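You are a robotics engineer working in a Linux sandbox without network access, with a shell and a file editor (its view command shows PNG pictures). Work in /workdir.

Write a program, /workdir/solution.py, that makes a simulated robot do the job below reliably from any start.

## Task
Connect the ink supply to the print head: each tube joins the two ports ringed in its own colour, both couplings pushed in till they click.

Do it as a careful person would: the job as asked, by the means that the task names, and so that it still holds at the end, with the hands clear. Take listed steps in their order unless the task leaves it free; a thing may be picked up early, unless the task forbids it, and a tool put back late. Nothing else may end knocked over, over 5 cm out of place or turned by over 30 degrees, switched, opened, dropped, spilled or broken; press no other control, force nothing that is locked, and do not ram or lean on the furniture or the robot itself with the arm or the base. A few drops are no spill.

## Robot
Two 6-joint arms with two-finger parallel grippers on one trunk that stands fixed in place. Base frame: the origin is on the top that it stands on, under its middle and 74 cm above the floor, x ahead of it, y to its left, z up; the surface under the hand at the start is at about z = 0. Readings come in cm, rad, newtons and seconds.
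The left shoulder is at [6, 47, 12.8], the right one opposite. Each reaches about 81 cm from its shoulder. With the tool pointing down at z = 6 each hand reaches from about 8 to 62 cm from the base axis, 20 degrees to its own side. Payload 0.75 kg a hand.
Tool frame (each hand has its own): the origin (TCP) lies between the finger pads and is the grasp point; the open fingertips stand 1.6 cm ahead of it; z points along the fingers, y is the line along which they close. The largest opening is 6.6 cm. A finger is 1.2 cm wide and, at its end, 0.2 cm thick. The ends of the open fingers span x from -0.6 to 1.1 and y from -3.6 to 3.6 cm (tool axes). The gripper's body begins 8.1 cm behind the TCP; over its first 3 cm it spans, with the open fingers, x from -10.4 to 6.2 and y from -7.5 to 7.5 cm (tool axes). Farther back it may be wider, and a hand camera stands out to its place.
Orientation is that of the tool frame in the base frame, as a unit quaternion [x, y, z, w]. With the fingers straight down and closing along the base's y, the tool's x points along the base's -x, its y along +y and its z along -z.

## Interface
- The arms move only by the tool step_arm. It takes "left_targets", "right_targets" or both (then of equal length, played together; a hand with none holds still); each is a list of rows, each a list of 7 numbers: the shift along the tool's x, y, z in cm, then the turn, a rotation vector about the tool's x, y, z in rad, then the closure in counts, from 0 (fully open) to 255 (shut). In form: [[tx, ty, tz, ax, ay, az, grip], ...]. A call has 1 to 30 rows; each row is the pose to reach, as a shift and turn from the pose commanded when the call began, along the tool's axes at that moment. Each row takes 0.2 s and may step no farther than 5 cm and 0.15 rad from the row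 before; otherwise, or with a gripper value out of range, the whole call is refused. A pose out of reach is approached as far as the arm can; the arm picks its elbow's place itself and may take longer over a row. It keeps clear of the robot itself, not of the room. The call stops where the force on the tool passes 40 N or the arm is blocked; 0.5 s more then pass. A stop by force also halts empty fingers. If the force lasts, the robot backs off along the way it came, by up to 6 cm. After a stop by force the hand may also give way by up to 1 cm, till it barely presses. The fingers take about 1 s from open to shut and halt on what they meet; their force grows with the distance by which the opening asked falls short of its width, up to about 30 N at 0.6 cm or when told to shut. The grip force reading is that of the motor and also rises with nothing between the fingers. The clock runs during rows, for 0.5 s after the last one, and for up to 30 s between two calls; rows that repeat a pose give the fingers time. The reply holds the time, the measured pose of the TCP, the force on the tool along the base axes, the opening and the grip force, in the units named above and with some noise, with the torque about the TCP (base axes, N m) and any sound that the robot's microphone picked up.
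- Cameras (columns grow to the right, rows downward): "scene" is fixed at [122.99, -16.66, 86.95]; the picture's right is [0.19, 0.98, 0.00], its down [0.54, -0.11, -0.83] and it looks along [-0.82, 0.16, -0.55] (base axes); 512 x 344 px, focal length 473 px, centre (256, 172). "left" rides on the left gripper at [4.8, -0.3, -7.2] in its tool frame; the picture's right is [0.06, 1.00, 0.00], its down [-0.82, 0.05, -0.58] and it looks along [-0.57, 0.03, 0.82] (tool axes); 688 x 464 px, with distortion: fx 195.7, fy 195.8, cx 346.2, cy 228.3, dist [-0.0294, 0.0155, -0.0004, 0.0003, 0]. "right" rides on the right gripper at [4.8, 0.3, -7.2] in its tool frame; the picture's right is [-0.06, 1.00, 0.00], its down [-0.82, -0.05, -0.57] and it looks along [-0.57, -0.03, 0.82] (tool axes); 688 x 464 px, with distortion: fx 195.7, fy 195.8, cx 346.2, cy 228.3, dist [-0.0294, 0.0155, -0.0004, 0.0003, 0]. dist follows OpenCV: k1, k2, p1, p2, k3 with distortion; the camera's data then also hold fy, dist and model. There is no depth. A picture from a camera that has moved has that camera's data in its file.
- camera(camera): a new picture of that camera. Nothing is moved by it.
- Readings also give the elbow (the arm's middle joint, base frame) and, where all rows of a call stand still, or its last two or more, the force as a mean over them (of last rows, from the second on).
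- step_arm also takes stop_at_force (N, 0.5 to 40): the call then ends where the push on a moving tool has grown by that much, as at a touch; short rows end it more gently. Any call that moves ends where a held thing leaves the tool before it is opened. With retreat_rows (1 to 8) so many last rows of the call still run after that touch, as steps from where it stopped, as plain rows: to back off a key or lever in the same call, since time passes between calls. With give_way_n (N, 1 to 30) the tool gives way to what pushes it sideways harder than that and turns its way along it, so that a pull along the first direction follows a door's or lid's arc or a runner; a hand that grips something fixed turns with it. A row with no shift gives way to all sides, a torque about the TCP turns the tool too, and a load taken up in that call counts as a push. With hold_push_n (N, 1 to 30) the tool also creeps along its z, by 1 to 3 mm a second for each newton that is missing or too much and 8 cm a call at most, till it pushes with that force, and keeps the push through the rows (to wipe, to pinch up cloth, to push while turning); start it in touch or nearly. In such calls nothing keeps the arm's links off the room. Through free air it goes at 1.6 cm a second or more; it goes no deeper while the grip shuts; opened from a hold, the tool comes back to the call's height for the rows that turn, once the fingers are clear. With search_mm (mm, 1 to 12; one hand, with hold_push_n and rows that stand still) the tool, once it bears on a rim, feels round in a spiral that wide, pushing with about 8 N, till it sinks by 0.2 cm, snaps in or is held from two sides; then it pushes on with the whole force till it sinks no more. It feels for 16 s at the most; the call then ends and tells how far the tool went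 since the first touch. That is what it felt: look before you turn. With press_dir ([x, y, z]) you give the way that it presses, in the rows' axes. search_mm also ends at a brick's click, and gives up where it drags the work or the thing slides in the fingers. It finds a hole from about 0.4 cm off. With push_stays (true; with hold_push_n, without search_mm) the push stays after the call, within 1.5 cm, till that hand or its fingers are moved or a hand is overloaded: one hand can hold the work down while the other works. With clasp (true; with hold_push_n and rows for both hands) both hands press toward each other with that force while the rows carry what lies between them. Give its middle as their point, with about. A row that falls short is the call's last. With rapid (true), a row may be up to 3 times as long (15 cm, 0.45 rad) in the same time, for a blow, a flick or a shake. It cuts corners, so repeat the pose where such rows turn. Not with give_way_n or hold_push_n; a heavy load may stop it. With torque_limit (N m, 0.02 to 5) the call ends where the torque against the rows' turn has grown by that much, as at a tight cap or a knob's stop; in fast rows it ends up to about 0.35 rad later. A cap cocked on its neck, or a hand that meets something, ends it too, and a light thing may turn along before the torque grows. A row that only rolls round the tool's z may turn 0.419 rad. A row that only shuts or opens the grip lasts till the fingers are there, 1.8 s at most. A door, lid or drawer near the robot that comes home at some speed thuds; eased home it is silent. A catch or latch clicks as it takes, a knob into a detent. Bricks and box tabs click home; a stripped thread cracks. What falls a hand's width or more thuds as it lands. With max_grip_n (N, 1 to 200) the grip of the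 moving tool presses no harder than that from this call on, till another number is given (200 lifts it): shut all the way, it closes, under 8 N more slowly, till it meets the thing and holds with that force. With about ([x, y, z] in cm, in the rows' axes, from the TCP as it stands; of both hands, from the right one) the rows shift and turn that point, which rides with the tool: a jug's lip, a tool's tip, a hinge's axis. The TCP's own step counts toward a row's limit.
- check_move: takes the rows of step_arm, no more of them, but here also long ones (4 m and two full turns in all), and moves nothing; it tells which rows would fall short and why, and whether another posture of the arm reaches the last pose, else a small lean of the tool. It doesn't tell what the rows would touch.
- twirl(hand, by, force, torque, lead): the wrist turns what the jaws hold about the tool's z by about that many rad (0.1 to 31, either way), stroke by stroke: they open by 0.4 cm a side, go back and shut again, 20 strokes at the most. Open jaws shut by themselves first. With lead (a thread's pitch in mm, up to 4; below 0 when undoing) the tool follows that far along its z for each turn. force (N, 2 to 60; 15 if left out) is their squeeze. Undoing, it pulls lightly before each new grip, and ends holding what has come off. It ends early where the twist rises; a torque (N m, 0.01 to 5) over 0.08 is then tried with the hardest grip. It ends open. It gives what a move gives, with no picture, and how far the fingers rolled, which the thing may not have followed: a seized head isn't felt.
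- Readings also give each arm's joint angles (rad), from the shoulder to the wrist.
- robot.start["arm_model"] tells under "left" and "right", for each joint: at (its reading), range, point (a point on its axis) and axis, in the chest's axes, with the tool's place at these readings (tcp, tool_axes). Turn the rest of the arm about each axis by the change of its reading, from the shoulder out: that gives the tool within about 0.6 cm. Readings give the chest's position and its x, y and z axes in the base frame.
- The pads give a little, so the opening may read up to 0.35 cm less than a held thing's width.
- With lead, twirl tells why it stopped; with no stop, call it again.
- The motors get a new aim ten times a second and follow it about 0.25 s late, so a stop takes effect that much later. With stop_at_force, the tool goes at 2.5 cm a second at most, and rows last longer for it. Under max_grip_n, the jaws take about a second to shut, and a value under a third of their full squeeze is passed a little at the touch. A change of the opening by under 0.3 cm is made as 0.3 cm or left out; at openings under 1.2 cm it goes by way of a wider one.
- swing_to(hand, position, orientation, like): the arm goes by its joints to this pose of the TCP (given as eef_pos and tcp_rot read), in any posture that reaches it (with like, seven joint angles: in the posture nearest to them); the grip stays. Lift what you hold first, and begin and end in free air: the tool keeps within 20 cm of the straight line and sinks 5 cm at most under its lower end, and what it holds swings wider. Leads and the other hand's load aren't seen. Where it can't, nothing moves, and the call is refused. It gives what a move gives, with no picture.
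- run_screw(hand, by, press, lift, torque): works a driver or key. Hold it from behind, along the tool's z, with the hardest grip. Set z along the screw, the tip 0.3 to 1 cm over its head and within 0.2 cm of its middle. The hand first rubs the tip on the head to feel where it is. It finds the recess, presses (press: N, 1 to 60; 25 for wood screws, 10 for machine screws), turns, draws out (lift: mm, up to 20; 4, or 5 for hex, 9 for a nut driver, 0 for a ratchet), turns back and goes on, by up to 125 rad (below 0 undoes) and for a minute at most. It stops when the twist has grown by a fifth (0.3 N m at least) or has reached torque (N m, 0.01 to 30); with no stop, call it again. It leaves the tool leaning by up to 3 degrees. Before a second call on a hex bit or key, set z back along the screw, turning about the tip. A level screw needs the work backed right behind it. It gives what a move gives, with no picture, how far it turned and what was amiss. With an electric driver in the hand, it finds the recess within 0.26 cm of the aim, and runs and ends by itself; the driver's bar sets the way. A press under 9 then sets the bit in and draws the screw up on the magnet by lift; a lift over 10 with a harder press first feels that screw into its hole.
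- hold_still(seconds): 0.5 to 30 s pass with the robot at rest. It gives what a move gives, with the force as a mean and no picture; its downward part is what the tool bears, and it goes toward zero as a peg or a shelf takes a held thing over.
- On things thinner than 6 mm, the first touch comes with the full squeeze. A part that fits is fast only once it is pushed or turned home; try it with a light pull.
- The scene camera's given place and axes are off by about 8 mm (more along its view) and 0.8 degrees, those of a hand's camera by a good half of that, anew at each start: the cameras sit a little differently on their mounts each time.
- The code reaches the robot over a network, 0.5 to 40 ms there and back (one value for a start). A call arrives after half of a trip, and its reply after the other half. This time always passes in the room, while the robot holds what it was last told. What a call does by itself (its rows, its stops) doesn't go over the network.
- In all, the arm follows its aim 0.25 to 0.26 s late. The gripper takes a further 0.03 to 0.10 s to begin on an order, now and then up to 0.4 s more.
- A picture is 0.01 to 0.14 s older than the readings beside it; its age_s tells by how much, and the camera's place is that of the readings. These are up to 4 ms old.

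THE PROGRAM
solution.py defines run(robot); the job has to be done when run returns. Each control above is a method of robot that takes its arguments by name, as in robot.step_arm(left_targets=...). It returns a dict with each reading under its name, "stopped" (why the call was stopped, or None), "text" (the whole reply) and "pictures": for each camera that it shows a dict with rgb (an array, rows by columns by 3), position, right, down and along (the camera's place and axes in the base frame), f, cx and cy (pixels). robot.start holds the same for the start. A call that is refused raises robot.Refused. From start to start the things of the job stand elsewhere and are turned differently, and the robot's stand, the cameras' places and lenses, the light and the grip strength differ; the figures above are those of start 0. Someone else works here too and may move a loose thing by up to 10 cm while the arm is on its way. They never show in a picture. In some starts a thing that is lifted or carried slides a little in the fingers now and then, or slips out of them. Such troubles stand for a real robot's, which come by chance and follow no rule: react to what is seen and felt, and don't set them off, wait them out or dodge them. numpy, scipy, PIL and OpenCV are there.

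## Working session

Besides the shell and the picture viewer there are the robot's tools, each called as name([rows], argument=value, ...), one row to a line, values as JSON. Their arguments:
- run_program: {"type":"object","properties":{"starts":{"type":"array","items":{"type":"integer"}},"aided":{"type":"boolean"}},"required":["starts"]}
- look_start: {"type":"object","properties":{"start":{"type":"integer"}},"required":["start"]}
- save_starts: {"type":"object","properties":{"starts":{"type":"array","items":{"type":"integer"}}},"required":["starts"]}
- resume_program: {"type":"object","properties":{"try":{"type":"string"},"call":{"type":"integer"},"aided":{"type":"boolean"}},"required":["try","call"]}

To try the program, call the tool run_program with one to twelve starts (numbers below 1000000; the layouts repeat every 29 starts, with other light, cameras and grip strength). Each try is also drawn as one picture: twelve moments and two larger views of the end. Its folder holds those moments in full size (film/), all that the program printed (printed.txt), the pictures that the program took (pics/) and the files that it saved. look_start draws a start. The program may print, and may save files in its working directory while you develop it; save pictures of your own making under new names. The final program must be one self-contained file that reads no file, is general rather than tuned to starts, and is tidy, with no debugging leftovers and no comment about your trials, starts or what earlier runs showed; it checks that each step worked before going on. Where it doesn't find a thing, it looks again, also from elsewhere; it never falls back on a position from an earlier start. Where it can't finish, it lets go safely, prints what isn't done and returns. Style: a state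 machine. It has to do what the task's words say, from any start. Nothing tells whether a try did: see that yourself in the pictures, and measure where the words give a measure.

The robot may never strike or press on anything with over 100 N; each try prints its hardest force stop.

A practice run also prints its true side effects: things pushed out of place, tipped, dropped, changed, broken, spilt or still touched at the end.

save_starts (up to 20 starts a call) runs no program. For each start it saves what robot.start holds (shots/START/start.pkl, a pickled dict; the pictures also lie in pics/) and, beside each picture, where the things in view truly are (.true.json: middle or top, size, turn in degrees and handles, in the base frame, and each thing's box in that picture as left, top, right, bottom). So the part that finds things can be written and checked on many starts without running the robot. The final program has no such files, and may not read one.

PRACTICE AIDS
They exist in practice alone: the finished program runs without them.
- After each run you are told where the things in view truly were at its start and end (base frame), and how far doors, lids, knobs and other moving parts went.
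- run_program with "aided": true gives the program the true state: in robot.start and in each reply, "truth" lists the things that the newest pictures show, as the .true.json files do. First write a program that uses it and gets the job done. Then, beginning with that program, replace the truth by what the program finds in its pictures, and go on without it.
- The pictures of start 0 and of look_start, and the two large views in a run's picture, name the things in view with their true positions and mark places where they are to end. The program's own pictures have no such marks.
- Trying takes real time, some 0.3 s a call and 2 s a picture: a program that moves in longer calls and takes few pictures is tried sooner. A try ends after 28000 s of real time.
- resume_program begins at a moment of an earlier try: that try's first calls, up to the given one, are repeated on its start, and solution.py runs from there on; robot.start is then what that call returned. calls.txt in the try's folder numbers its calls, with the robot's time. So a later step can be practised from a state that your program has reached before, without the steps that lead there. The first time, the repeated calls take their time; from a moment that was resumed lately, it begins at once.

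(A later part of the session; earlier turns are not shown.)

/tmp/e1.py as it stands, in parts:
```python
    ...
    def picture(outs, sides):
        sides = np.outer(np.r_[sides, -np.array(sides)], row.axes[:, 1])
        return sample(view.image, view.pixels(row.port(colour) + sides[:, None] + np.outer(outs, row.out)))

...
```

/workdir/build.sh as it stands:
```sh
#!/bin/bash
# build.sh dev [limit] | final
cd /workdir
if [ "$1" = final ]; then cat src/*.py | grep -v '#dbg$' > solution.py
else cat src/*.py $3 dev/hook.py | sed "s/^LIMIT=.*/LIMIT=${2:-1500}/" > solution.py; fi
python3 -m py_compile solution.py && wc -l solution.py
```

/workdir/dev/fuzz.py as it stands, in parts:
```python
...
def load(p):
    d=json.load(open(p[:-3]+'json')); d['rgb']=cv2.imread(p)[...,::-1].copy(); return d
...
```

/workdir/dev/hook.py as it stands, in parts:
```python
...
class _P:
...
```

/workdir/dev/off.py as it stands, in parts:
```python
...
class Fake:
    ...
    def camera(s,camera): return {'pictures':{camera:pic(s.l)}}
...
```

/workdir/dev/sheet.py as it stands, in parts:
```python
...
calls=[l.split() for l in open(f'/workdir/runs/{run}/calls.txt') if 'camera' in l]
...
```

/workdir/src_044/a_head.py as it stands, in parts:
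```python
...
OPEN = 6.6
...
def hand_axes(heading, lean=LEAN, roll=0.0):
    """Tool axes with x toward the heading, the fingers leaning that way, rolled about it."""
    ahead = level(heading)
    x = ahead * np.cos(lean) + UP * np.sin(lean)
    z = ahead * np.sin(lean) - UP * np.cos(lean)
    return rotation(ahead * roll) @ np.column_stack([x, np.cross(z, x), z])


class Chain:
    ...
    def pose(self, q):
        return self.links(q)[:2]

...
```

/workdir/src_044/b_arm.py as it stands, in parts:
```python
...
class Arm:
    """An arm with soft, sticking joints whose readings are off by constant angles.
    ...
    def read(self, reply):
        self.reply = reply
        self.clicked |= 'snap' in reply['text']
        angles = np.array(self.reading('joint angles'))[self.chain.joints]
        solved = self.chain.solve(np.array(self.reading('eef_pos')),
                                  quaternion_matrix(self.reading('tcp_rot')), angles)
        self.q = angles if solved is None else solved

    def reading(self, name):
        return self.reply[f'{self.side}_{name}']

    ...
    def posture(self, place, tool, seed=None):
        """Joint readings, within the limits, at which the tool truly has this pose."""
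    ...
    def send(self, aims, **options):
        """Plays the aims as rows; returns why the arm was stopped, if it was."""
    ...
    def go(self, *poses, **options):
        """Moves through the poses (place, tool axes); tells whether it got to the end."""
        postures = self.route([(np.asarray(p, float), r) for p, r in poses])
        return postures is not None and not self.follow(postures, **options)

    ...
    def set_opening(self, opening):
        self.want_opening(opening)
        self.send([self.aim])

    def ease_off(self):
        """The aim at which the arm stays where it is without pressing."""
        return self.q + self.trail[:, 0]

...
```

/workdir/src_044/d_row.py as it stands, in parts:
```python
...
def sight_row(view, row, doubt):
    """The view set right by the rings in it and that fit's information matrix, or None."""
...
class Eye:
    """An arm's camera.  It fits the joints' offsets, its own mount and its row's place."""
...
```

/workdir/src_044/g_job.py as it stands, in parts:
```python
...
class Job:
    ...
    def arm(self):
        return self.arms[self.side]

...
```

```bash
cd /workdir && cat > dev/x_still.py <<'EOF'

_look = Eye.look
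def look2(self):
    v = _look(self)
    if self.arm.side == 'right' and len(self.sightings) == 1:
        for t in (0, 0.5, 1, 2):
            if t: self.arm.read(self.arm.robot.hold_still(seconds=t)); v = _look(self)
            s = sight_row(v, self.row, 1.0)
            print(t, self.arm.reading('joint angles'), v.picture['position'], v.picture['age_s'], v.place, s and s[0].place, self.arm.reading('contact_force'))
            if not t: print(self.arm.reply['text'][:600])
    return v
Eye.look = look2
EOF
./build.sh dev 54 dev/x_still.py
```

```text
1839 solution.py
```

run_program(starts=[7026], aided=true)

```text
start 7026: the program ran to its end; ended at 54 s after 41 calls; force stops 0; side effects: none; picture: runs/046_start7026/film.png
truly, at the start (base frame, cm): yellow ink tube middle [41.9, 5.9, 0.3]; yellow coupling middle [41.6, -20.4, 0.7], turned 180.0 degrees; yellow coupling middle [42.1, 32.1, 0.7], turned 0.0 degrees; black ink tube middle [33.9, -5.7, 0.4]; black coupling middle [30.4, -31.4, 0.7], turned -176.0 degrees; black coupling middle [40.6, 19.6, 0.7], turned -11.0 degrees; green ink tube middle [33.8, 14.6, 0.4]; green coupling middle [30.5, -11.3, 0.7], turned 165.0 degrees; green coupling middle [35.2, 40.8, 0.7], turned -3.0 degrees; pink ink tube middle [33.7, 0.3, 0.3]; pink coupling middle [37.7, -25.6, 0.7], turned 2.0 degrees; pink coupling middle [30.2, 26.2, 0.7], turned -175.0 degrees; white ink tube middle [27.1, 10.8, 0.3]; white coupling middle [29.1, -15.4, 0.7], turned -4.0 degrees; white coupling middle [25.1, 37.0, 0.7], turned 4.0 degrees; blue ink tube middle [22.6, 3.6, 0.3]
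truly, at the end (base frame, cm): yellow ink tube middle [41.9, 5.9, 0.3]; yellow coupling middle [41.6, -20.4, 0.7], turned 180.0 degrees; yellow coupling middle [42.1, 32.1, 0.7], turned 0.0 degrees; black ink tube middle [33.9, -5.7, 0.4]; black coupling middle [30.4, -31.4, 0.7], turned -176.0 degrees; black coupling middle [40.6, 19.6, 0.7], turned -11.0 degrees; green ink tube middle [33.8, 14.6, 0.4]; green coupling middle [30.5, -11.3, 0.7], turned 165.0 degrees; green coupling middle [35.2, 40.8, 0.7], turned -3.0 degrees; pink ink tube middle [33.7, 0.3, 0.3]; pink coupling middle [37.7, -25.6, 0.7], turned -176.0 degrees; pink coupling middle [30.2, 26.2, 0.7], turned -175.0 degrees; white ink tube middle [27.1, 10.8, 0.3]; white coupling middle [29.1, -15.4, 0.7], turned -81.0 degrees; white coupling middle [25.1, 37.0, 0.7], turned 4.0 degrees; blue ink tube middle [22.6, 3.6, 0.3]
0 [0.894, 1.012, 0.0, 0.417, 0.358, 2.136, 1.098] [32.05 -2.49 19.06] 0.033 [31.69 -2.43 21.92] [31.58 -2.36 23.84] [7.8, 9.3, 1.9]
time: 48.9
left_eef_pos: [30.32, 44.85, 22.29]
left_tcp_rot: [-0.023, 0.987, 0.017, -0.158]
left_contact_force: [2.5, -0.3, -3.5]
left_wrist_torque: [-0.11, -0.27, 0.01]
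left_opening: 6.58
left_grip_force: 0.2
left_joint angles: [0.087, -0.171, 0.0, 1.812, 0.002, 1.82, 0.131]
left_elbow: [6.79, 46.89, 43.4]
right_eef_pos: [32.66, -4.41, 10.76]
right_tcp_rot: [0.037, 0.963, -0.083, -0.252]
right_contact_force: [7.8, 9.3, 1.9]
right_wrist_torque: [-0.21, 0.25, 0.15]
right_opening: 6.6
right_grip_force: 0.1
right_joint angles: [0.894, 1.012, 0.0, 0.417, 0.358, 2.136, 1.098]
right_elbow: [23.91, -
0.5 [0.894, 1.012, 0.0, 0.419, 0.358, 2.131, 1.098] [32.07 -2.43 18.97] 0.054 [31.72 -2.38 21.84] [31.25 -2.62 21.87] [13.3, 14.0, 2.2]
1 [0.894, 1.012, 0.0, 0.421, 0.358, 2.129, 1.098] [32.07 -2.44 18.97] 0.043 [31.72 -2.39 21.84] [31.28 -2.64 21.85] [12.0, 13.6, 1.1]
calls 42 sim 54.1 real 68 cpu 2
```

```bash
cd /workdir && cat dev/sheet.py | head -30; python3 - <<'EOF'
import re
L=[l.split() for l in open('/workdir/runs/044_start7034/calls.txt')]
print(L[:3],len(L))
EOF
```

```text
import sys,glob,json,cv2,numpy as np
# sheet.py run t0 t1 cols scale [maxz] : hand pictures of a run between two times
run,t0,t1,cols,sc=sys.argv[1],float(sys.argv[2]),float(sys.argv[3]),int(sys.argv[4]),float(sys.argv[5]); mz=float(sys.argv[6]) if len(sys.argv)>6 else 99
calls=[l.split() for l in open(f'/workdir/runs/{run}/calls.txt') if 'camera' in l]
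fs=sorted((f for f in glob.glob(f'/workdir/runs/{run}/pics/*.png') if not f.split('/')[-1].startswith('000')),key=lambda f:int(f.split('/')[-1].split('_')[0]))
T=[]
for c,f in zip(calls,fs):
    t=float(c[1]); p=json.load(open(f[:-3]+'json'))['position']
    if t0<=t<=t1 and p[2]<mz:
        im=cv2.resize(cv2.imread(f)[:340,110:580],None,fx=sc,fy=sc,interpolation=cv2.INTER_AREA)
        cv2.putText(im,'%s t%.0f %s'%(c[0],t,np.round(p).astype(int)),(3,12),0,0.4,(0,0,255),1); T.append(im)
print(len(T))
while len(T)%cols: T.append(T[0]*0)
cv2.imwrite('/workdir/v/m.png',np.vstack([np.hstack(T[i:i+cols]) for i in range(0,len(T),cols)]))
[['1', '2.4', 's', 'step_arm'], ['2', '4.3', 's', 'step_arm'], ['3', '4.3', 's', 'camera']] 2436
```

View /workdir/runs/044_start7034/film.png

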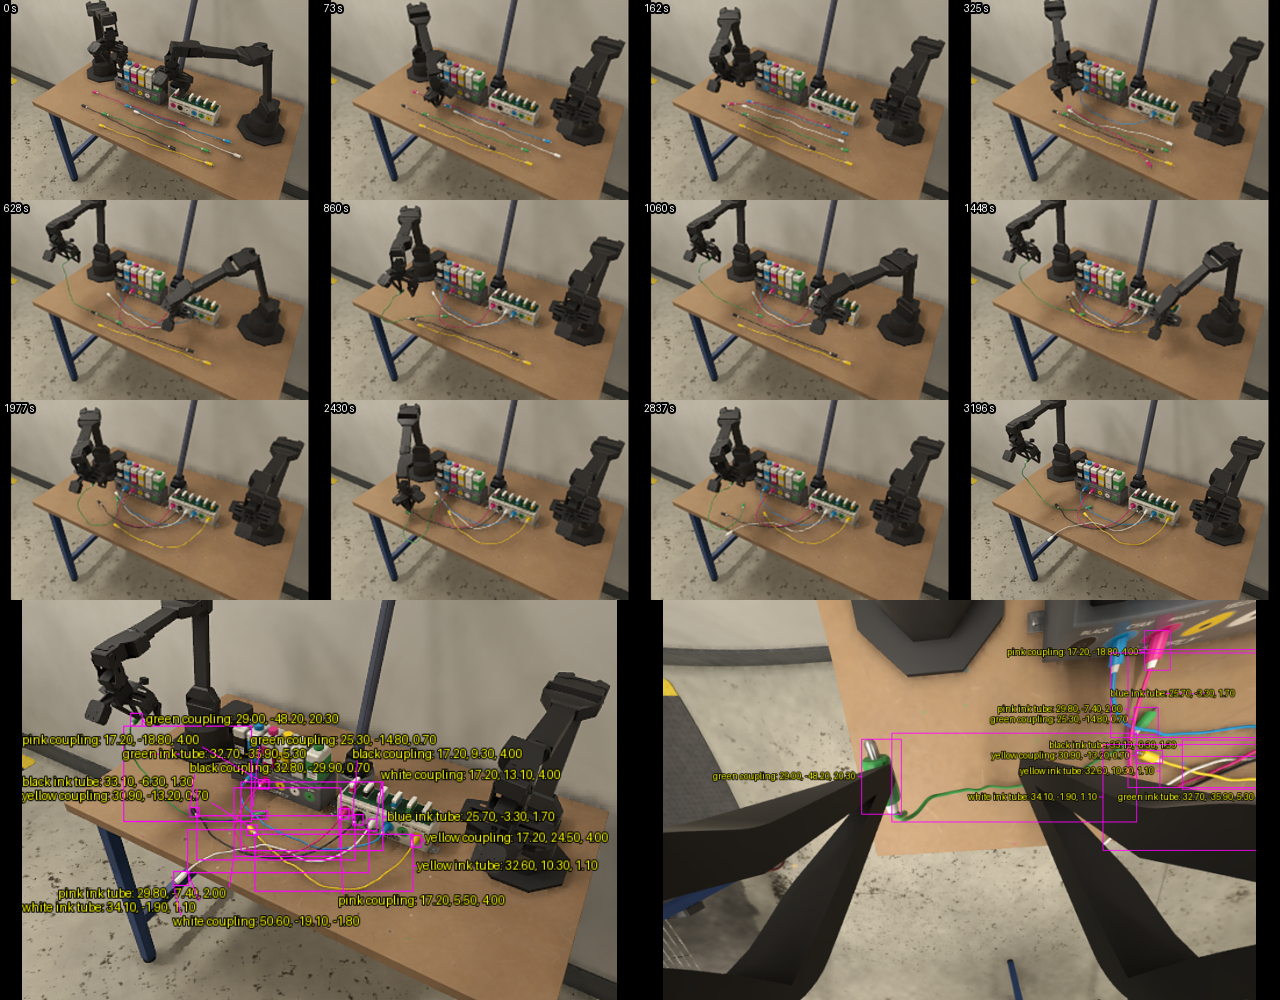

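```bash
cd /workdir && python3 - <<'EOF'
import glob,json,cv2,numpy as np
run='044_start7034'
calls=[l.split() for l in open(f'runs/{run}/calls.txt') if 'camera' in l]
fs=sorted((f for f in glob.glob(f'runs/{run}/pics/*.png') if not f.split('/')[-1].startswith('000')),key=lambda f:int(f.split('/')[-1].split('_')[0]))
for c,f in zip(calls,fs):
    t=float(c[1])
    if 60<t<640 and 'right' in f:
        im=cv2.imread(f).astype(int)[170:230,250:310]; g=((im[...,1]>im[...,2]+25)&(im[...,1]>im[...,0]+15)).sum()
        print(c[0],int(t),np.round(json.load(open(f[:-3]+'json'))['position']).astype(int).tolist(),g,end=' | ')
EOF
```

```text
48 61 [23, -23, 16] 0 | 50 64 [35, -22, 27] 0 | 52 65 [35, -24, 27] 0 | 54 67 [39, -24, 26] 0 | 64 84 [35, -24, 27] 0 | 66 86 [39, -24, 26] 0 | 68 87 [35, -24, 27] 0 | 70 89 [38, -24, 26] 0 | 72 93 [27, -14, 15] 0 | 83 109 [35, -24, 27] 0 | 85 111 [39, -24, 26] 0 | 87 113 [34, -24, 27] 0 | 89 114 [39, -24, 26] 0 | 91 118 [26, -21, 15] 0 | 102 134 [35, -24, 27] 0 | 104 136 [39, -24, 26] 0 | 106 138 [34, -24, 27] 0 | 108 139 [39, -24, 26] 0 | 110 144 [25, -43, 15] 0 | 121 161 [35, -24, 27] 0 | 123 163 [39, -24, 26] 0 | 214 286 [35, -24, 27] 0 | 216 287 [39, -24, 26] 0 | 218 291 [28, -27, 16] 0 | 223 297 [29, -27, 10] 0 | 227 303 [21, -24, 13] 0 | 239 317 [35, -24, 27] 0 | 241 319 [39, -24, 26] 0 | 243 323 [31, -22, 16] 35 | 245 325 [30, -28, 15] 722 | 256 340 [35, -24, 27] 0 | 258 342 [39, -24, 26] 0 | 260 346 [34, -27, 16] 0 | 265 351 [35, -27, 10] 0 | 269 358 [21, -19, 13] 0 | 310 409 [35, -24, 27] 0 | 312 411 [39, -24, 26] 0 | 314 415 [34, -21, 16] 254 | 316 418 [34, -27, 15] 90 | 327 432 [35, -24, 27] 237 | 329 434 [38, -24, 26] 255 | 331 438 [35, -26, 16] 209 | 339 447 [35, -32, 15] 728 | 350 462 [35, -24, 27] 251 | 352 464 [39, -24, 26]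 257 | 354 468 [32, -29, 16] 195 | 362 478 [35, -24, 27] 253 | 364 480 [39, -24, 26] 252 | 366 484 [31, -28, 16] 192 | 374 493 [30, -34, 15] 743 | 385 507 [35, -24, 27] 258 | 387 509 [39, -24, 25] 273 | 389 512 [25, -30, 16] 193 | 397 522 [35, -24, 27] 264 | 399 524 [39, -24, 25] 270 | 401 527 [23, -31, 14] 226 | 410 538 [35, -24, 27] 250 | 412 540 [39, -24, 26] 275 | 414 544 [24, -36, 14] 286 | 424 557 [35, -24, 27] 268 | 426 558 [39, -24, 26] 268 | 428 562 [46, -32, 15] 315 | 430 567 [35, -39, 15] 262 | 432 572 [44, -48, 15] 286 | 434 577 [34, -24, 27] 265 | 436 579 [39, -24, 26] 275 | 438 583 [35, 4, 16] 304 | 440 586 [32, 1, 14] 269 | 442 589 [33, -1, 14] 273 | 444 592 [37, 0, 12] 272 | 446 594 [36, 1, 13] 263 | 455 604 [35, -24, 28] 267 | 457 606 [38, -24, 26] 284 | 
```

```bash
cd /workdir && python3 dev/sheet.py 044_start7034 410 448 4 0.72; sed -n '314,328p' runs/044_start7034/calls.txt | tr '\n' '|'
```

```text
7
314 415.7 s camera|315 418.1 s step_arm|316 418.1 s camera|317 419.6 s step_arm|318 420.7 s step_arm|319 422.0 s step_arm|320 422.7 s step_arm|321 424.0 s step_arm|322 425.6 s step_arm|323 426.7 s step_arm|324 427.6 s step_arm|325 428.7 s step_arm|326 432.9 s step_arm|327 432.9 s camera|328 434.7 s step_arm|
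```

View /workdir/v/m.png

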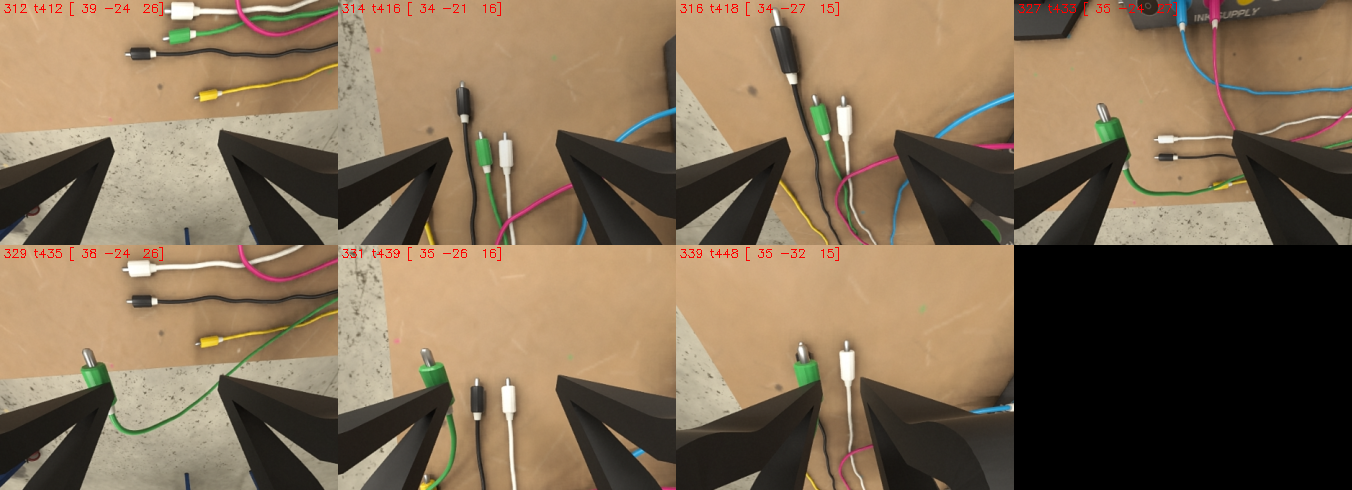

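```bash
cd /workdir && sed -n 1,118p src/e_map.py | grep -nE "patch\(|def " ; sed -n '/def couplings/,/def stretches/p' src/e_map.py; python3 - <<'EOF'
import glob,json,cv2,numpy as np
run='044_start7034'
calls=[l.split() for l in open(f'runs/{run}/calls.txt') if 'camera' in l]
fs=sorted((f for f in glob.glob(f'runs/{run}/pics/*.png') if not f.split('/')[-1].startswith('000')),key=lambda f:int(f.split('/')[-1].split('_')[0]))
F={int(c[0]):f for c,f in zip(calls,fs)}
print(F[316],F[327])
T=[cv2.resize(cv2.imread(F[n])[110:270,x:x+140],None,fx=2.4,fy=2.4,interpolation=cv2.INTER_CUBIC) for n,x in((316,260),(327,190),(339,240),(457,190))]
T=[(255*(t/255.)**0.65).astype(np.uint8) for t in T]
cv2.imwrite('v/m.png',np.hstack(T))
EOF
```

```text
5:def patch(along, across, step=0.15):
13:def laid(points, poses):
25:    BODY = patch((-1.15, 1.15), (0.1, 0.55))
26:    FLANKS = patch((-1.2, 1.2), (0.85, 1.3))
27:    ENDS = np.vstack([patch((1.4, 2.0), (0.35, 0.65)), patch((-2.3, -1.7), (0.6, 0.75))])
28:    AHEAD = patch((2.4, 3.6), (0.1, 0.4), 0.3)
29:    COLLAR = patch((-1.9, -1.45), (0.05, 0.2))
30:    TUBE = patch((-3.8, -2.3), (0.05, 0.2))
31:    BETWEEN_FINGERS = patch((-1.5, 0.9), (0.85, 1.6))
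32:    BEYOND_SHADOW = np.vstack([patch((-1.5, 2.0), (1.6, 2.0), 0.2), patch((2.2, 3.0), (0.6, 2.0), 0.2)])
33:    LINE = patch((-1.2, 1.2), (0.06, 0.06), 0.3)
34:    VERGES = patch((-1.2, 1.2), (0.5, 0.8), 0.3)
36:    def __init__(self, view, fingers, room):
69:    def disc(self, radius):
72:    def read(self, layer, points):
75:    def table_end(self):
80:    def likeness(self, colour, poses):
82:        def mean(layer, points):
92:    def couplings(self, colour):
115:    def stretches(self, colour):
    def couplings(self, colour):
        """The couplings of this colour in full view, as (likeness, pose), the likeliest first."""
        fill = cv2.GaussianBlur(self.scores[colour], (0, 0), 0.45 / self.STEP)
        core = (fill > 0.55) & (fill - cv2.GaussianBlur(fill, (0, 0), 1.3 / self.STEP) > 0.2)
        labels, count = ndimage.label(core)
        found = []
        for label in range(1, count + 1):
            spot = self.origin + np.argwhere(labels == label).mean(0)[::-1] * self.STEP
            headings = np.arange(0, 2 * np.pi, np.pi / 12)
            poses = np.array([[*(spot + slide * level(h)[:2]), h]
                              for h in headings for slide in (-0.3, 0, 0.4, 0.8)])
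            for size in (1, 1, 0.5, 0.25, 0.12):
                best = poses[np.argmax(self.likeness(colour, poses))]
                poses = best + size * np.array(list(itertools.product(
                    (-0.2, 0, 0.2), (-0.2, 0, 0.2), (-0.1, -0.05, 0, 0.05, 0.1))))
            likeness = float(self.likeness(colour, best[None])[0])
            whole = self.read(self.seen, laid(np.vstack([self.BODY, self.COLLAR]), best)).mean()
            if likeness > 0.75 and whole > 0.97:
                found.append((likeness, best))
        found.sort(key=lambda item: -item[0])
        return [item for i, item in enumerate(found)
                if all(apart(item[1], pose) > 4 for _, pose in found[:i])]

    def stretches(self, colour):
runs/044_start7034/pics/356_right.png runs/044_start7034/pics/368_right.png
```

View /workdir/v/m.png

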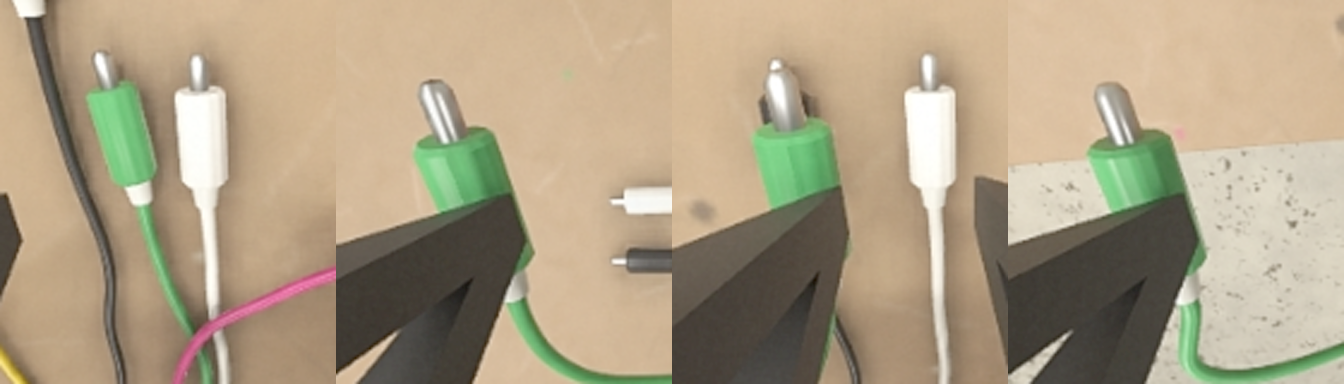

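```bash
cd /workdir && cat > dev/x_stuck.py <<'EOF'

def run(robot):
    arm = Arm(robot, 'right'); arm.aim = arm.ease_off()
    def see(tag):
        o = robot.camera(camera='right')
        c = [t['centre'] for t in o['truth'] if t['name'] == 'green coupling']
        print(tag, arm.pose()[0], c, arm.reading('opening'), arm.reading('contact_force'), (arm.reply['stopped'] or '')[:40])
    see('start')
    arm.go(([32, -36, 8], hand_axes(-np.pi / 2, 0)))
    see('low')
    arm.set_opening(0); see('shut'); arm.set_opening(OPEN); see('open')
    rows = [[0, 0, z, 0, 0, 0, 0] for z in (-8, -8, 0, 0, -8, -8, 0, 0)] + [[0, y, -2, 0, 0, 0, 0] for y in (4, 4, -4, -4, 4, 4, -4, -4, 0)] + [[0] * 7]
    arm.read(robot.step_arm(right_targets=rows, rapid=True)); see('shaken')
    for lean, drag in ((0, (-3, 0)), (0, (3, 0)), (0, (0, 3)), (0, (0, -3)), (-0.6, (0, -3)), (0.6, (0, 3))):
        tool = hand_axes(-np.pi / 2, lean)
        arm.go(([32, -36, 5], tool))
        qs = [arm.posture([32, -36, z], tool) for z in np.arange(4.6, 0.4, -0.3)]
        arm.send([q + arm.trail[:, 0] for q in qs], stop_at_force=8)
        p = arm.pose()[0]
        arm.go((p + [0, 0, -0.7], tool), (p + [*drag, -0.7], tool), free=False); f = arm.reading('contact_force')
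        arm.go((p + [*drag, 5], tool)); see('dragged %s %s %s' % (lean, drag, f))
        if arm.pose()[0][2] > 4 and not any(t['centre'][2] > 2 for t in _P.truth if t['name'] == 'green coupling'): break
EOF
./build.sh dev 1600 dev/x_stuck.py
cat > /tmp/n.py <<'EOF'
import sys; sys.path.insert(0,'/workdir/dev')
import glob,re,collections
n=0;k=0;H=collections.Counter()
for f in sorted(glob.glob('/workdir/runs/0[23]*/notes.txt')):
    L=open(f).read().split('\n'); st=None
    for i,l in enumerate(L):
        if 'STATE' in l: st=l.split()[3]
        if st=='shift' and ' close ' in l: c=float(l.split()[-1])
        if st=='shift' and ' took ' in l: H[round(c*20)/20]+=1
print(sorted(H.items()))
EOF
python3 /tmp/n.py
```

```text
1849 solution.py
[(0.0, 331), (0.05, 25), (0.1, 33), (0.15, 40), (0.2, 60), (0.25, 30), (0.3, 17), (0.35, 6), (0.4, 2), (0.45, 1)]
```

resume_program(try="044_start7034", call=326, aided=true)

```text
start 7034: the program ran to its end; ended at 486 s after 39 calls; force stops 0; side effects: il green tube a is still touched; picture: runs/047_start7034/film.png
truly, at the start (base frame, cm): yellow ink tube middle [40.3, 8.0, 0.3]; yellow coupling middle [43.1, -18.1, 0.7], turned -174.0 degrees; yellow coupling middle [37.7, 34.2, 0.7], turned 6.0 degrees; black ink tube middle [37.1, -9.1, 0.3]; black coupling middle [36.4, -35.3, 0.7], turned 178.0 degrees; black coupling middle [38.0, 17.2, 0.7], turned -2.0 degrees; green ink tube middle [33.7, 3.9, 0.3]; green coupling middle [35.7, -22.3, 0.7], turned -21.0 degrees; green coupling middle [31.7, 30.1, 0.7], turned -175.0 degrees; pink ink tube middle [23.5, -12.2, 0.3]; pink coupling middle [24.5, -38.5, 0.7], turned 2.0 degrees; pink coupling middle [22.3, 14.0, 0.7], turned -177.0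 degrees; white ink tube middle [27.2, 16.5, 0.3]; white coupling middle [26.6, -9.7, 0.7], turned -38.0 degrees; white coupling middle [27.8, 42.8, 0.7], turned -2.0 degrees; blue ink tube middle [23.5, 10.2, 0.3]
truly, at the end (base frame, cm): yellow ink tube middle [40.1, 8.1, 0.3]; yellow coupling middle [43.1, -18.0, 0.7], turned -173.0 degrees; yellow coupling middle [37.7, 34.3, 0.7], turned 5.0 degrees; black ink tube middle [37.6, -1.4, 0.3]; black coupling middle [39.5, -27.6, 0.7], turned -174.0 degrees; black coupling middle [35.5, 24.7, 0.7], turned 3.0 degrees; green ink tube middle [36.6, -9.0, 1.0]; green coupling middle [35.6, -34.2, 6.2], turned -48.0 degrees; green coupling middle [33.7, 16.9, 0.7], turned -168.0 degrees; pink ink tube middle [29.7, -6.8, 1.8]; pink coupling middle [17.2, -18.8, 4.0], turned -91.0 degrees; pink coupling middle [17.2, 5.5, 4.0], turned -90.0 degrees; white ink tube middle [32.2, -1.3, 0.3]; white coupling middle [33.4, -27.4, 0.7], turned -13.0 degrees; white coupling middle [28.2, 24.7, 0.7], turned 2.0 degrees; blue ink tube middle [25.5, -3.3, 1.7]
start [ 35.69 -24.18  18.54] [[34.2, -28.0, 17.3], [34.6, 13.3, 0.7]] 6.6 [-11.2, -6.6, -4.5] 
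low [ 31.95 -36.17   7.86] [[35.9, -37.0, 6.2], [33.7, 13.4, 0.7]] 6.6 [8.9, 4.2, 0.3] 
shut [ 31.95 -36.17   7.85] [[32.6, -36.6, 6.1], [33.7, 13.5, 0.7]] 0.0 [8.0, 3.5, 0.0] 
open [ 31.96 -36.22   7.91] [[35.9, -37.0, 6.2], [33.7, 13.6, 0.7]] 6.57 [3.9, 1.2, -2.5] 
shaken [ 32.12 -36.41   8.25] [[36.1, -37.2, 6.5], [33.8, 14.1, 0.7]] 6.57 [2.2, 1.5, 4.4] 
dragged 0 (-3, 0) [9.6, 2.6, 3.9] [ 29.21 -35.75   7.66] [[33.1, -36.4, 5.9], [33.7, 15.0, 0.7]] 6.57 [1.3, -0.1, -8.2] 
dragged 0 (3, 0) [-14.7, -3.4, 16.4] [ 34.86 -35.92   7.21] [[38.8, -36.7, 5.5], [33.8, 14.9, 0.7]] 6.57 [0.3, 0.9, -8.3] 
dragged 0 (0, 3) [-6.7, -10.3, 14.7] [ 32.08 -32.95   7.38] [[36.0, -33.7, 5.7], [33.3, 17.8, 0.7]] 6.57 [-0.6, 0.5, -7.0] 
dragged 0 (0, -3) [7.9, 6.5, 7.4] [ 32.25 -39.07   7.45] [[36.2, -39.9, 5.7], [34.4, 11.9, 0.7]] 6.57 [1.1, 0.9, -7.8] 
dragged -0.6 (0, -3) [-6.3, 8.5, 12.0] [ 32.29 -39.08   8.21] [[36.4, -39.1, 6.2], [34.5, 11.6, 0.7]] 6.57 [0.2, 0.5, -8.3] 
dragged 0.6 (0, 3) [-5.4, -12.8, 12.4] [ 31.84 -32.77   7.38] [[35.6, -34.2, 6.2], [33.7, 16.9, 0.7]] 6.57 [1.4, 0.3, -7.9] 
calls 39 sim 486.1 real 131 cpu 1
```

```bash
cd /workdir && cp final_044.py solution.py && diff -r src src_044 && echo same; sed -n 1,22p src/e_map.py; sed -n 36,91p src/e_map.py; cat dev/ed.py; ls dev
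```

```text
same


# ---------------------------------------------------------------- the couplings

def patch(along, across, step=0.15):
    """Points that fill a rectangle, and its mirror image, in a coupling's own axes."""
    a, b = np.meshgrid(np.arange(along[0], along[1] + 1e-6, step),
                       np.arange(across[0], across[1] + 1e-6, step))
    points = np.column_stack([a.ravel(), b.ravel()])
    return np.vstack([points, points * [1, -1]])


def laid(points, poses):
    """The points, given in a coupling's axes, for each pose (x, y, heading)."""
    x, y, heading = (v[..., None] for v in np.moveaxis(np.asarray(poses, float), -1, 0))
    a, b = points.T
    return np.stack([x + a * np.cos(heading) - b * np.sin(heading),
                     y + a * np.sin(heading) + b * np.cos(heading)], -1)


class Plan:
    """What a view shows of the things on the table, redrawn as seen from straight above."""
    def __init__(self, view, fingers, room):
        height = view.place[2] - BODY_RADIUS
        reach = min(1.25 * height + 2, 32)
        self.view = view
        self.origin = view.place[:2] - reach
        steps = np.arange(0, 2 * reach, self.STEP)
        x, y = np.meshgrid(self.origin[0] + steps, self.origin[1] + steps)
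        points = np.stack([x, y, np.full_like(x, BODY_RADIUS)], -1)
        pixels = view.pixels(points)
        self.seen = view.inside(pixels) & (np.linalg.norm(points - view.place, axis=-1) < 1.6 * height + 1)
        self.seen[[0, -1]] = self.seen[:, [0, -1]] = False
        if fingers is not None:
            self.seen &= sample(fingers.astype(np.float32), pixels) < 0.5
        self.seen &= ~room.hides(points, view.place)
        self.rgb = sample(cv2.GaussianBlur(view.image, (0, 0), 0.5), pixels)
        r, g, b = np.moveaxis(np.log((self.rgb + 12) / (table_colour(view) + 12)), -1, 0)
        tan = self.seen & (np.abs(b - g) < 0.11) & (np.abs(r - g + 0.02) < 0.16) & (g > -0.8)
        self.bare = cv2.erode(tan.astype(np.uint8), np.ones((3, 3), np.uint8)).astype(np.float32)
        weight = cv2.blur(self.bare, (33, 33))[..., None]
        table = (cv2.blur(self.rgb * self.bare[..., None], (33, 33))
                 + 0.01 * table_colour(view)) / (weight + 0.01)
        # The floor is white and the robot black, too: keep to the table and to slim things.
        self.top = np.zeros(self.seen.shape, np.uint8)
        tan_points = cv2.findNonZero(cv2.erode(self.bare, self.disc(0.4)))
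        if tan_points is not None:
            cv2.fillConvexPoly(self.top, cv2.convexHull(tan_points), 1)
        self.top = cv2.dilate(self.top, self.disc(0.4))
        self.scores = {colour: (score * self.seen * self.top).astype(np.float32)
                       for colour, score in hue_scores(self.rgb, table).items()}
        black = cv2.morphologyEx(self.scores['black'], cv2.MORPH_CLOSE, self.disc(0.3))
        wide = cv2.morphologyEx(black, cv2.MORPH_OPEN, self.disc(1.4))
        self.scores['black'] = black * (1 - cv2.dilate(wide, self.disc(0.8)))

    def disc(self, radius):
        return cv2.getStructuringElement(cv2.MORPH_ELLIPSE, (2 * int(radius / self.STEP) + 1,) * 2)

    def read(self, layer, points):
        return sample(np.asarray(layer, np.float32), (points - self.origin) / self.STEP)

    def table_end(self):
        """How far ahead the table top is seen to go."""
        columns = np.flatnonzero(self.bare.sum(0) > 0.3 * self.seen.sum(0) + 8)
        return self.origin[0] + self.STEP * columns.max() if len(columns) else np.inf

    def likeness(self, colour, poses):
        """How much a coupling of this colour each pose looks like; a clear one gets about 1.5."""
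        def mean(layer, points):
            return self.read(self.scores[layer], laid(points, poses)).mean(-1)

        collar = mean('white', self.COLLAR)
        if colour == 'black':
            collar -= past(collar, 0.3, 0.0)
        return (mean(colour, self.BODY) - 0.9 * mean(colour, self.FLANKS)
                - 0.4 * mean(colour, self.ENDS) - 0.3 * mean(colour, self.AHEAD)
                + 0.4 * collar + 0.3 * mean(colour, self.TUBE))

def sub(path, old, new):
    path='/workdir/src/'+path
    s=open(path).read(); assert s.count(old)==1, (path, s.count(old), old[:60]); open(path,'w').write(s.replace(old,new))
def between(path, a, b, new):
    path='/workdir/src/'+path
    s=open(path).read(); i=s.index(a); j=s.index(b,i) if b else len(s); open(path,'w').write(s[:i]+new+s[j:])
am11.py
an1.py
an2.py
an3.py
an4.py
an5.py
base.py
base2.py
checks.pkl
e1.py
e2.py
e3.py
e4.py
e5.py
ed.py
fuzz.py
held.py
held0.pkl
held1.pkl
heldset.py
hook.py
hs.py
inject.py
kin.py
lay.py
mont.py
notes.py
nt.sh
odd.sh
off.py
pp.py
pq.py
pv.py
scn.py
scn2.py
seat.py
sheet.py
sounds.py
t1.py
t10.py
t11.py
t12.py
t13.py
t14.py
t15.py
t16.py
t17.py
t18.py
t19.py
t2.py
t20.py
t21.py
t22.py
t23.py
t24.py
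t3.py
t30.py
t31.py
t4.py
t5.py
t6.py
t7.py
t8.py
t9.py
top.py
tri.py
vis.py
x1.py
x2.py
x3.py
x_7022.py
x_nodefer.py
x_pinch.py
x_pull.py
x_res.py
x_sab.py
x_still.py
x_stuck.py
```

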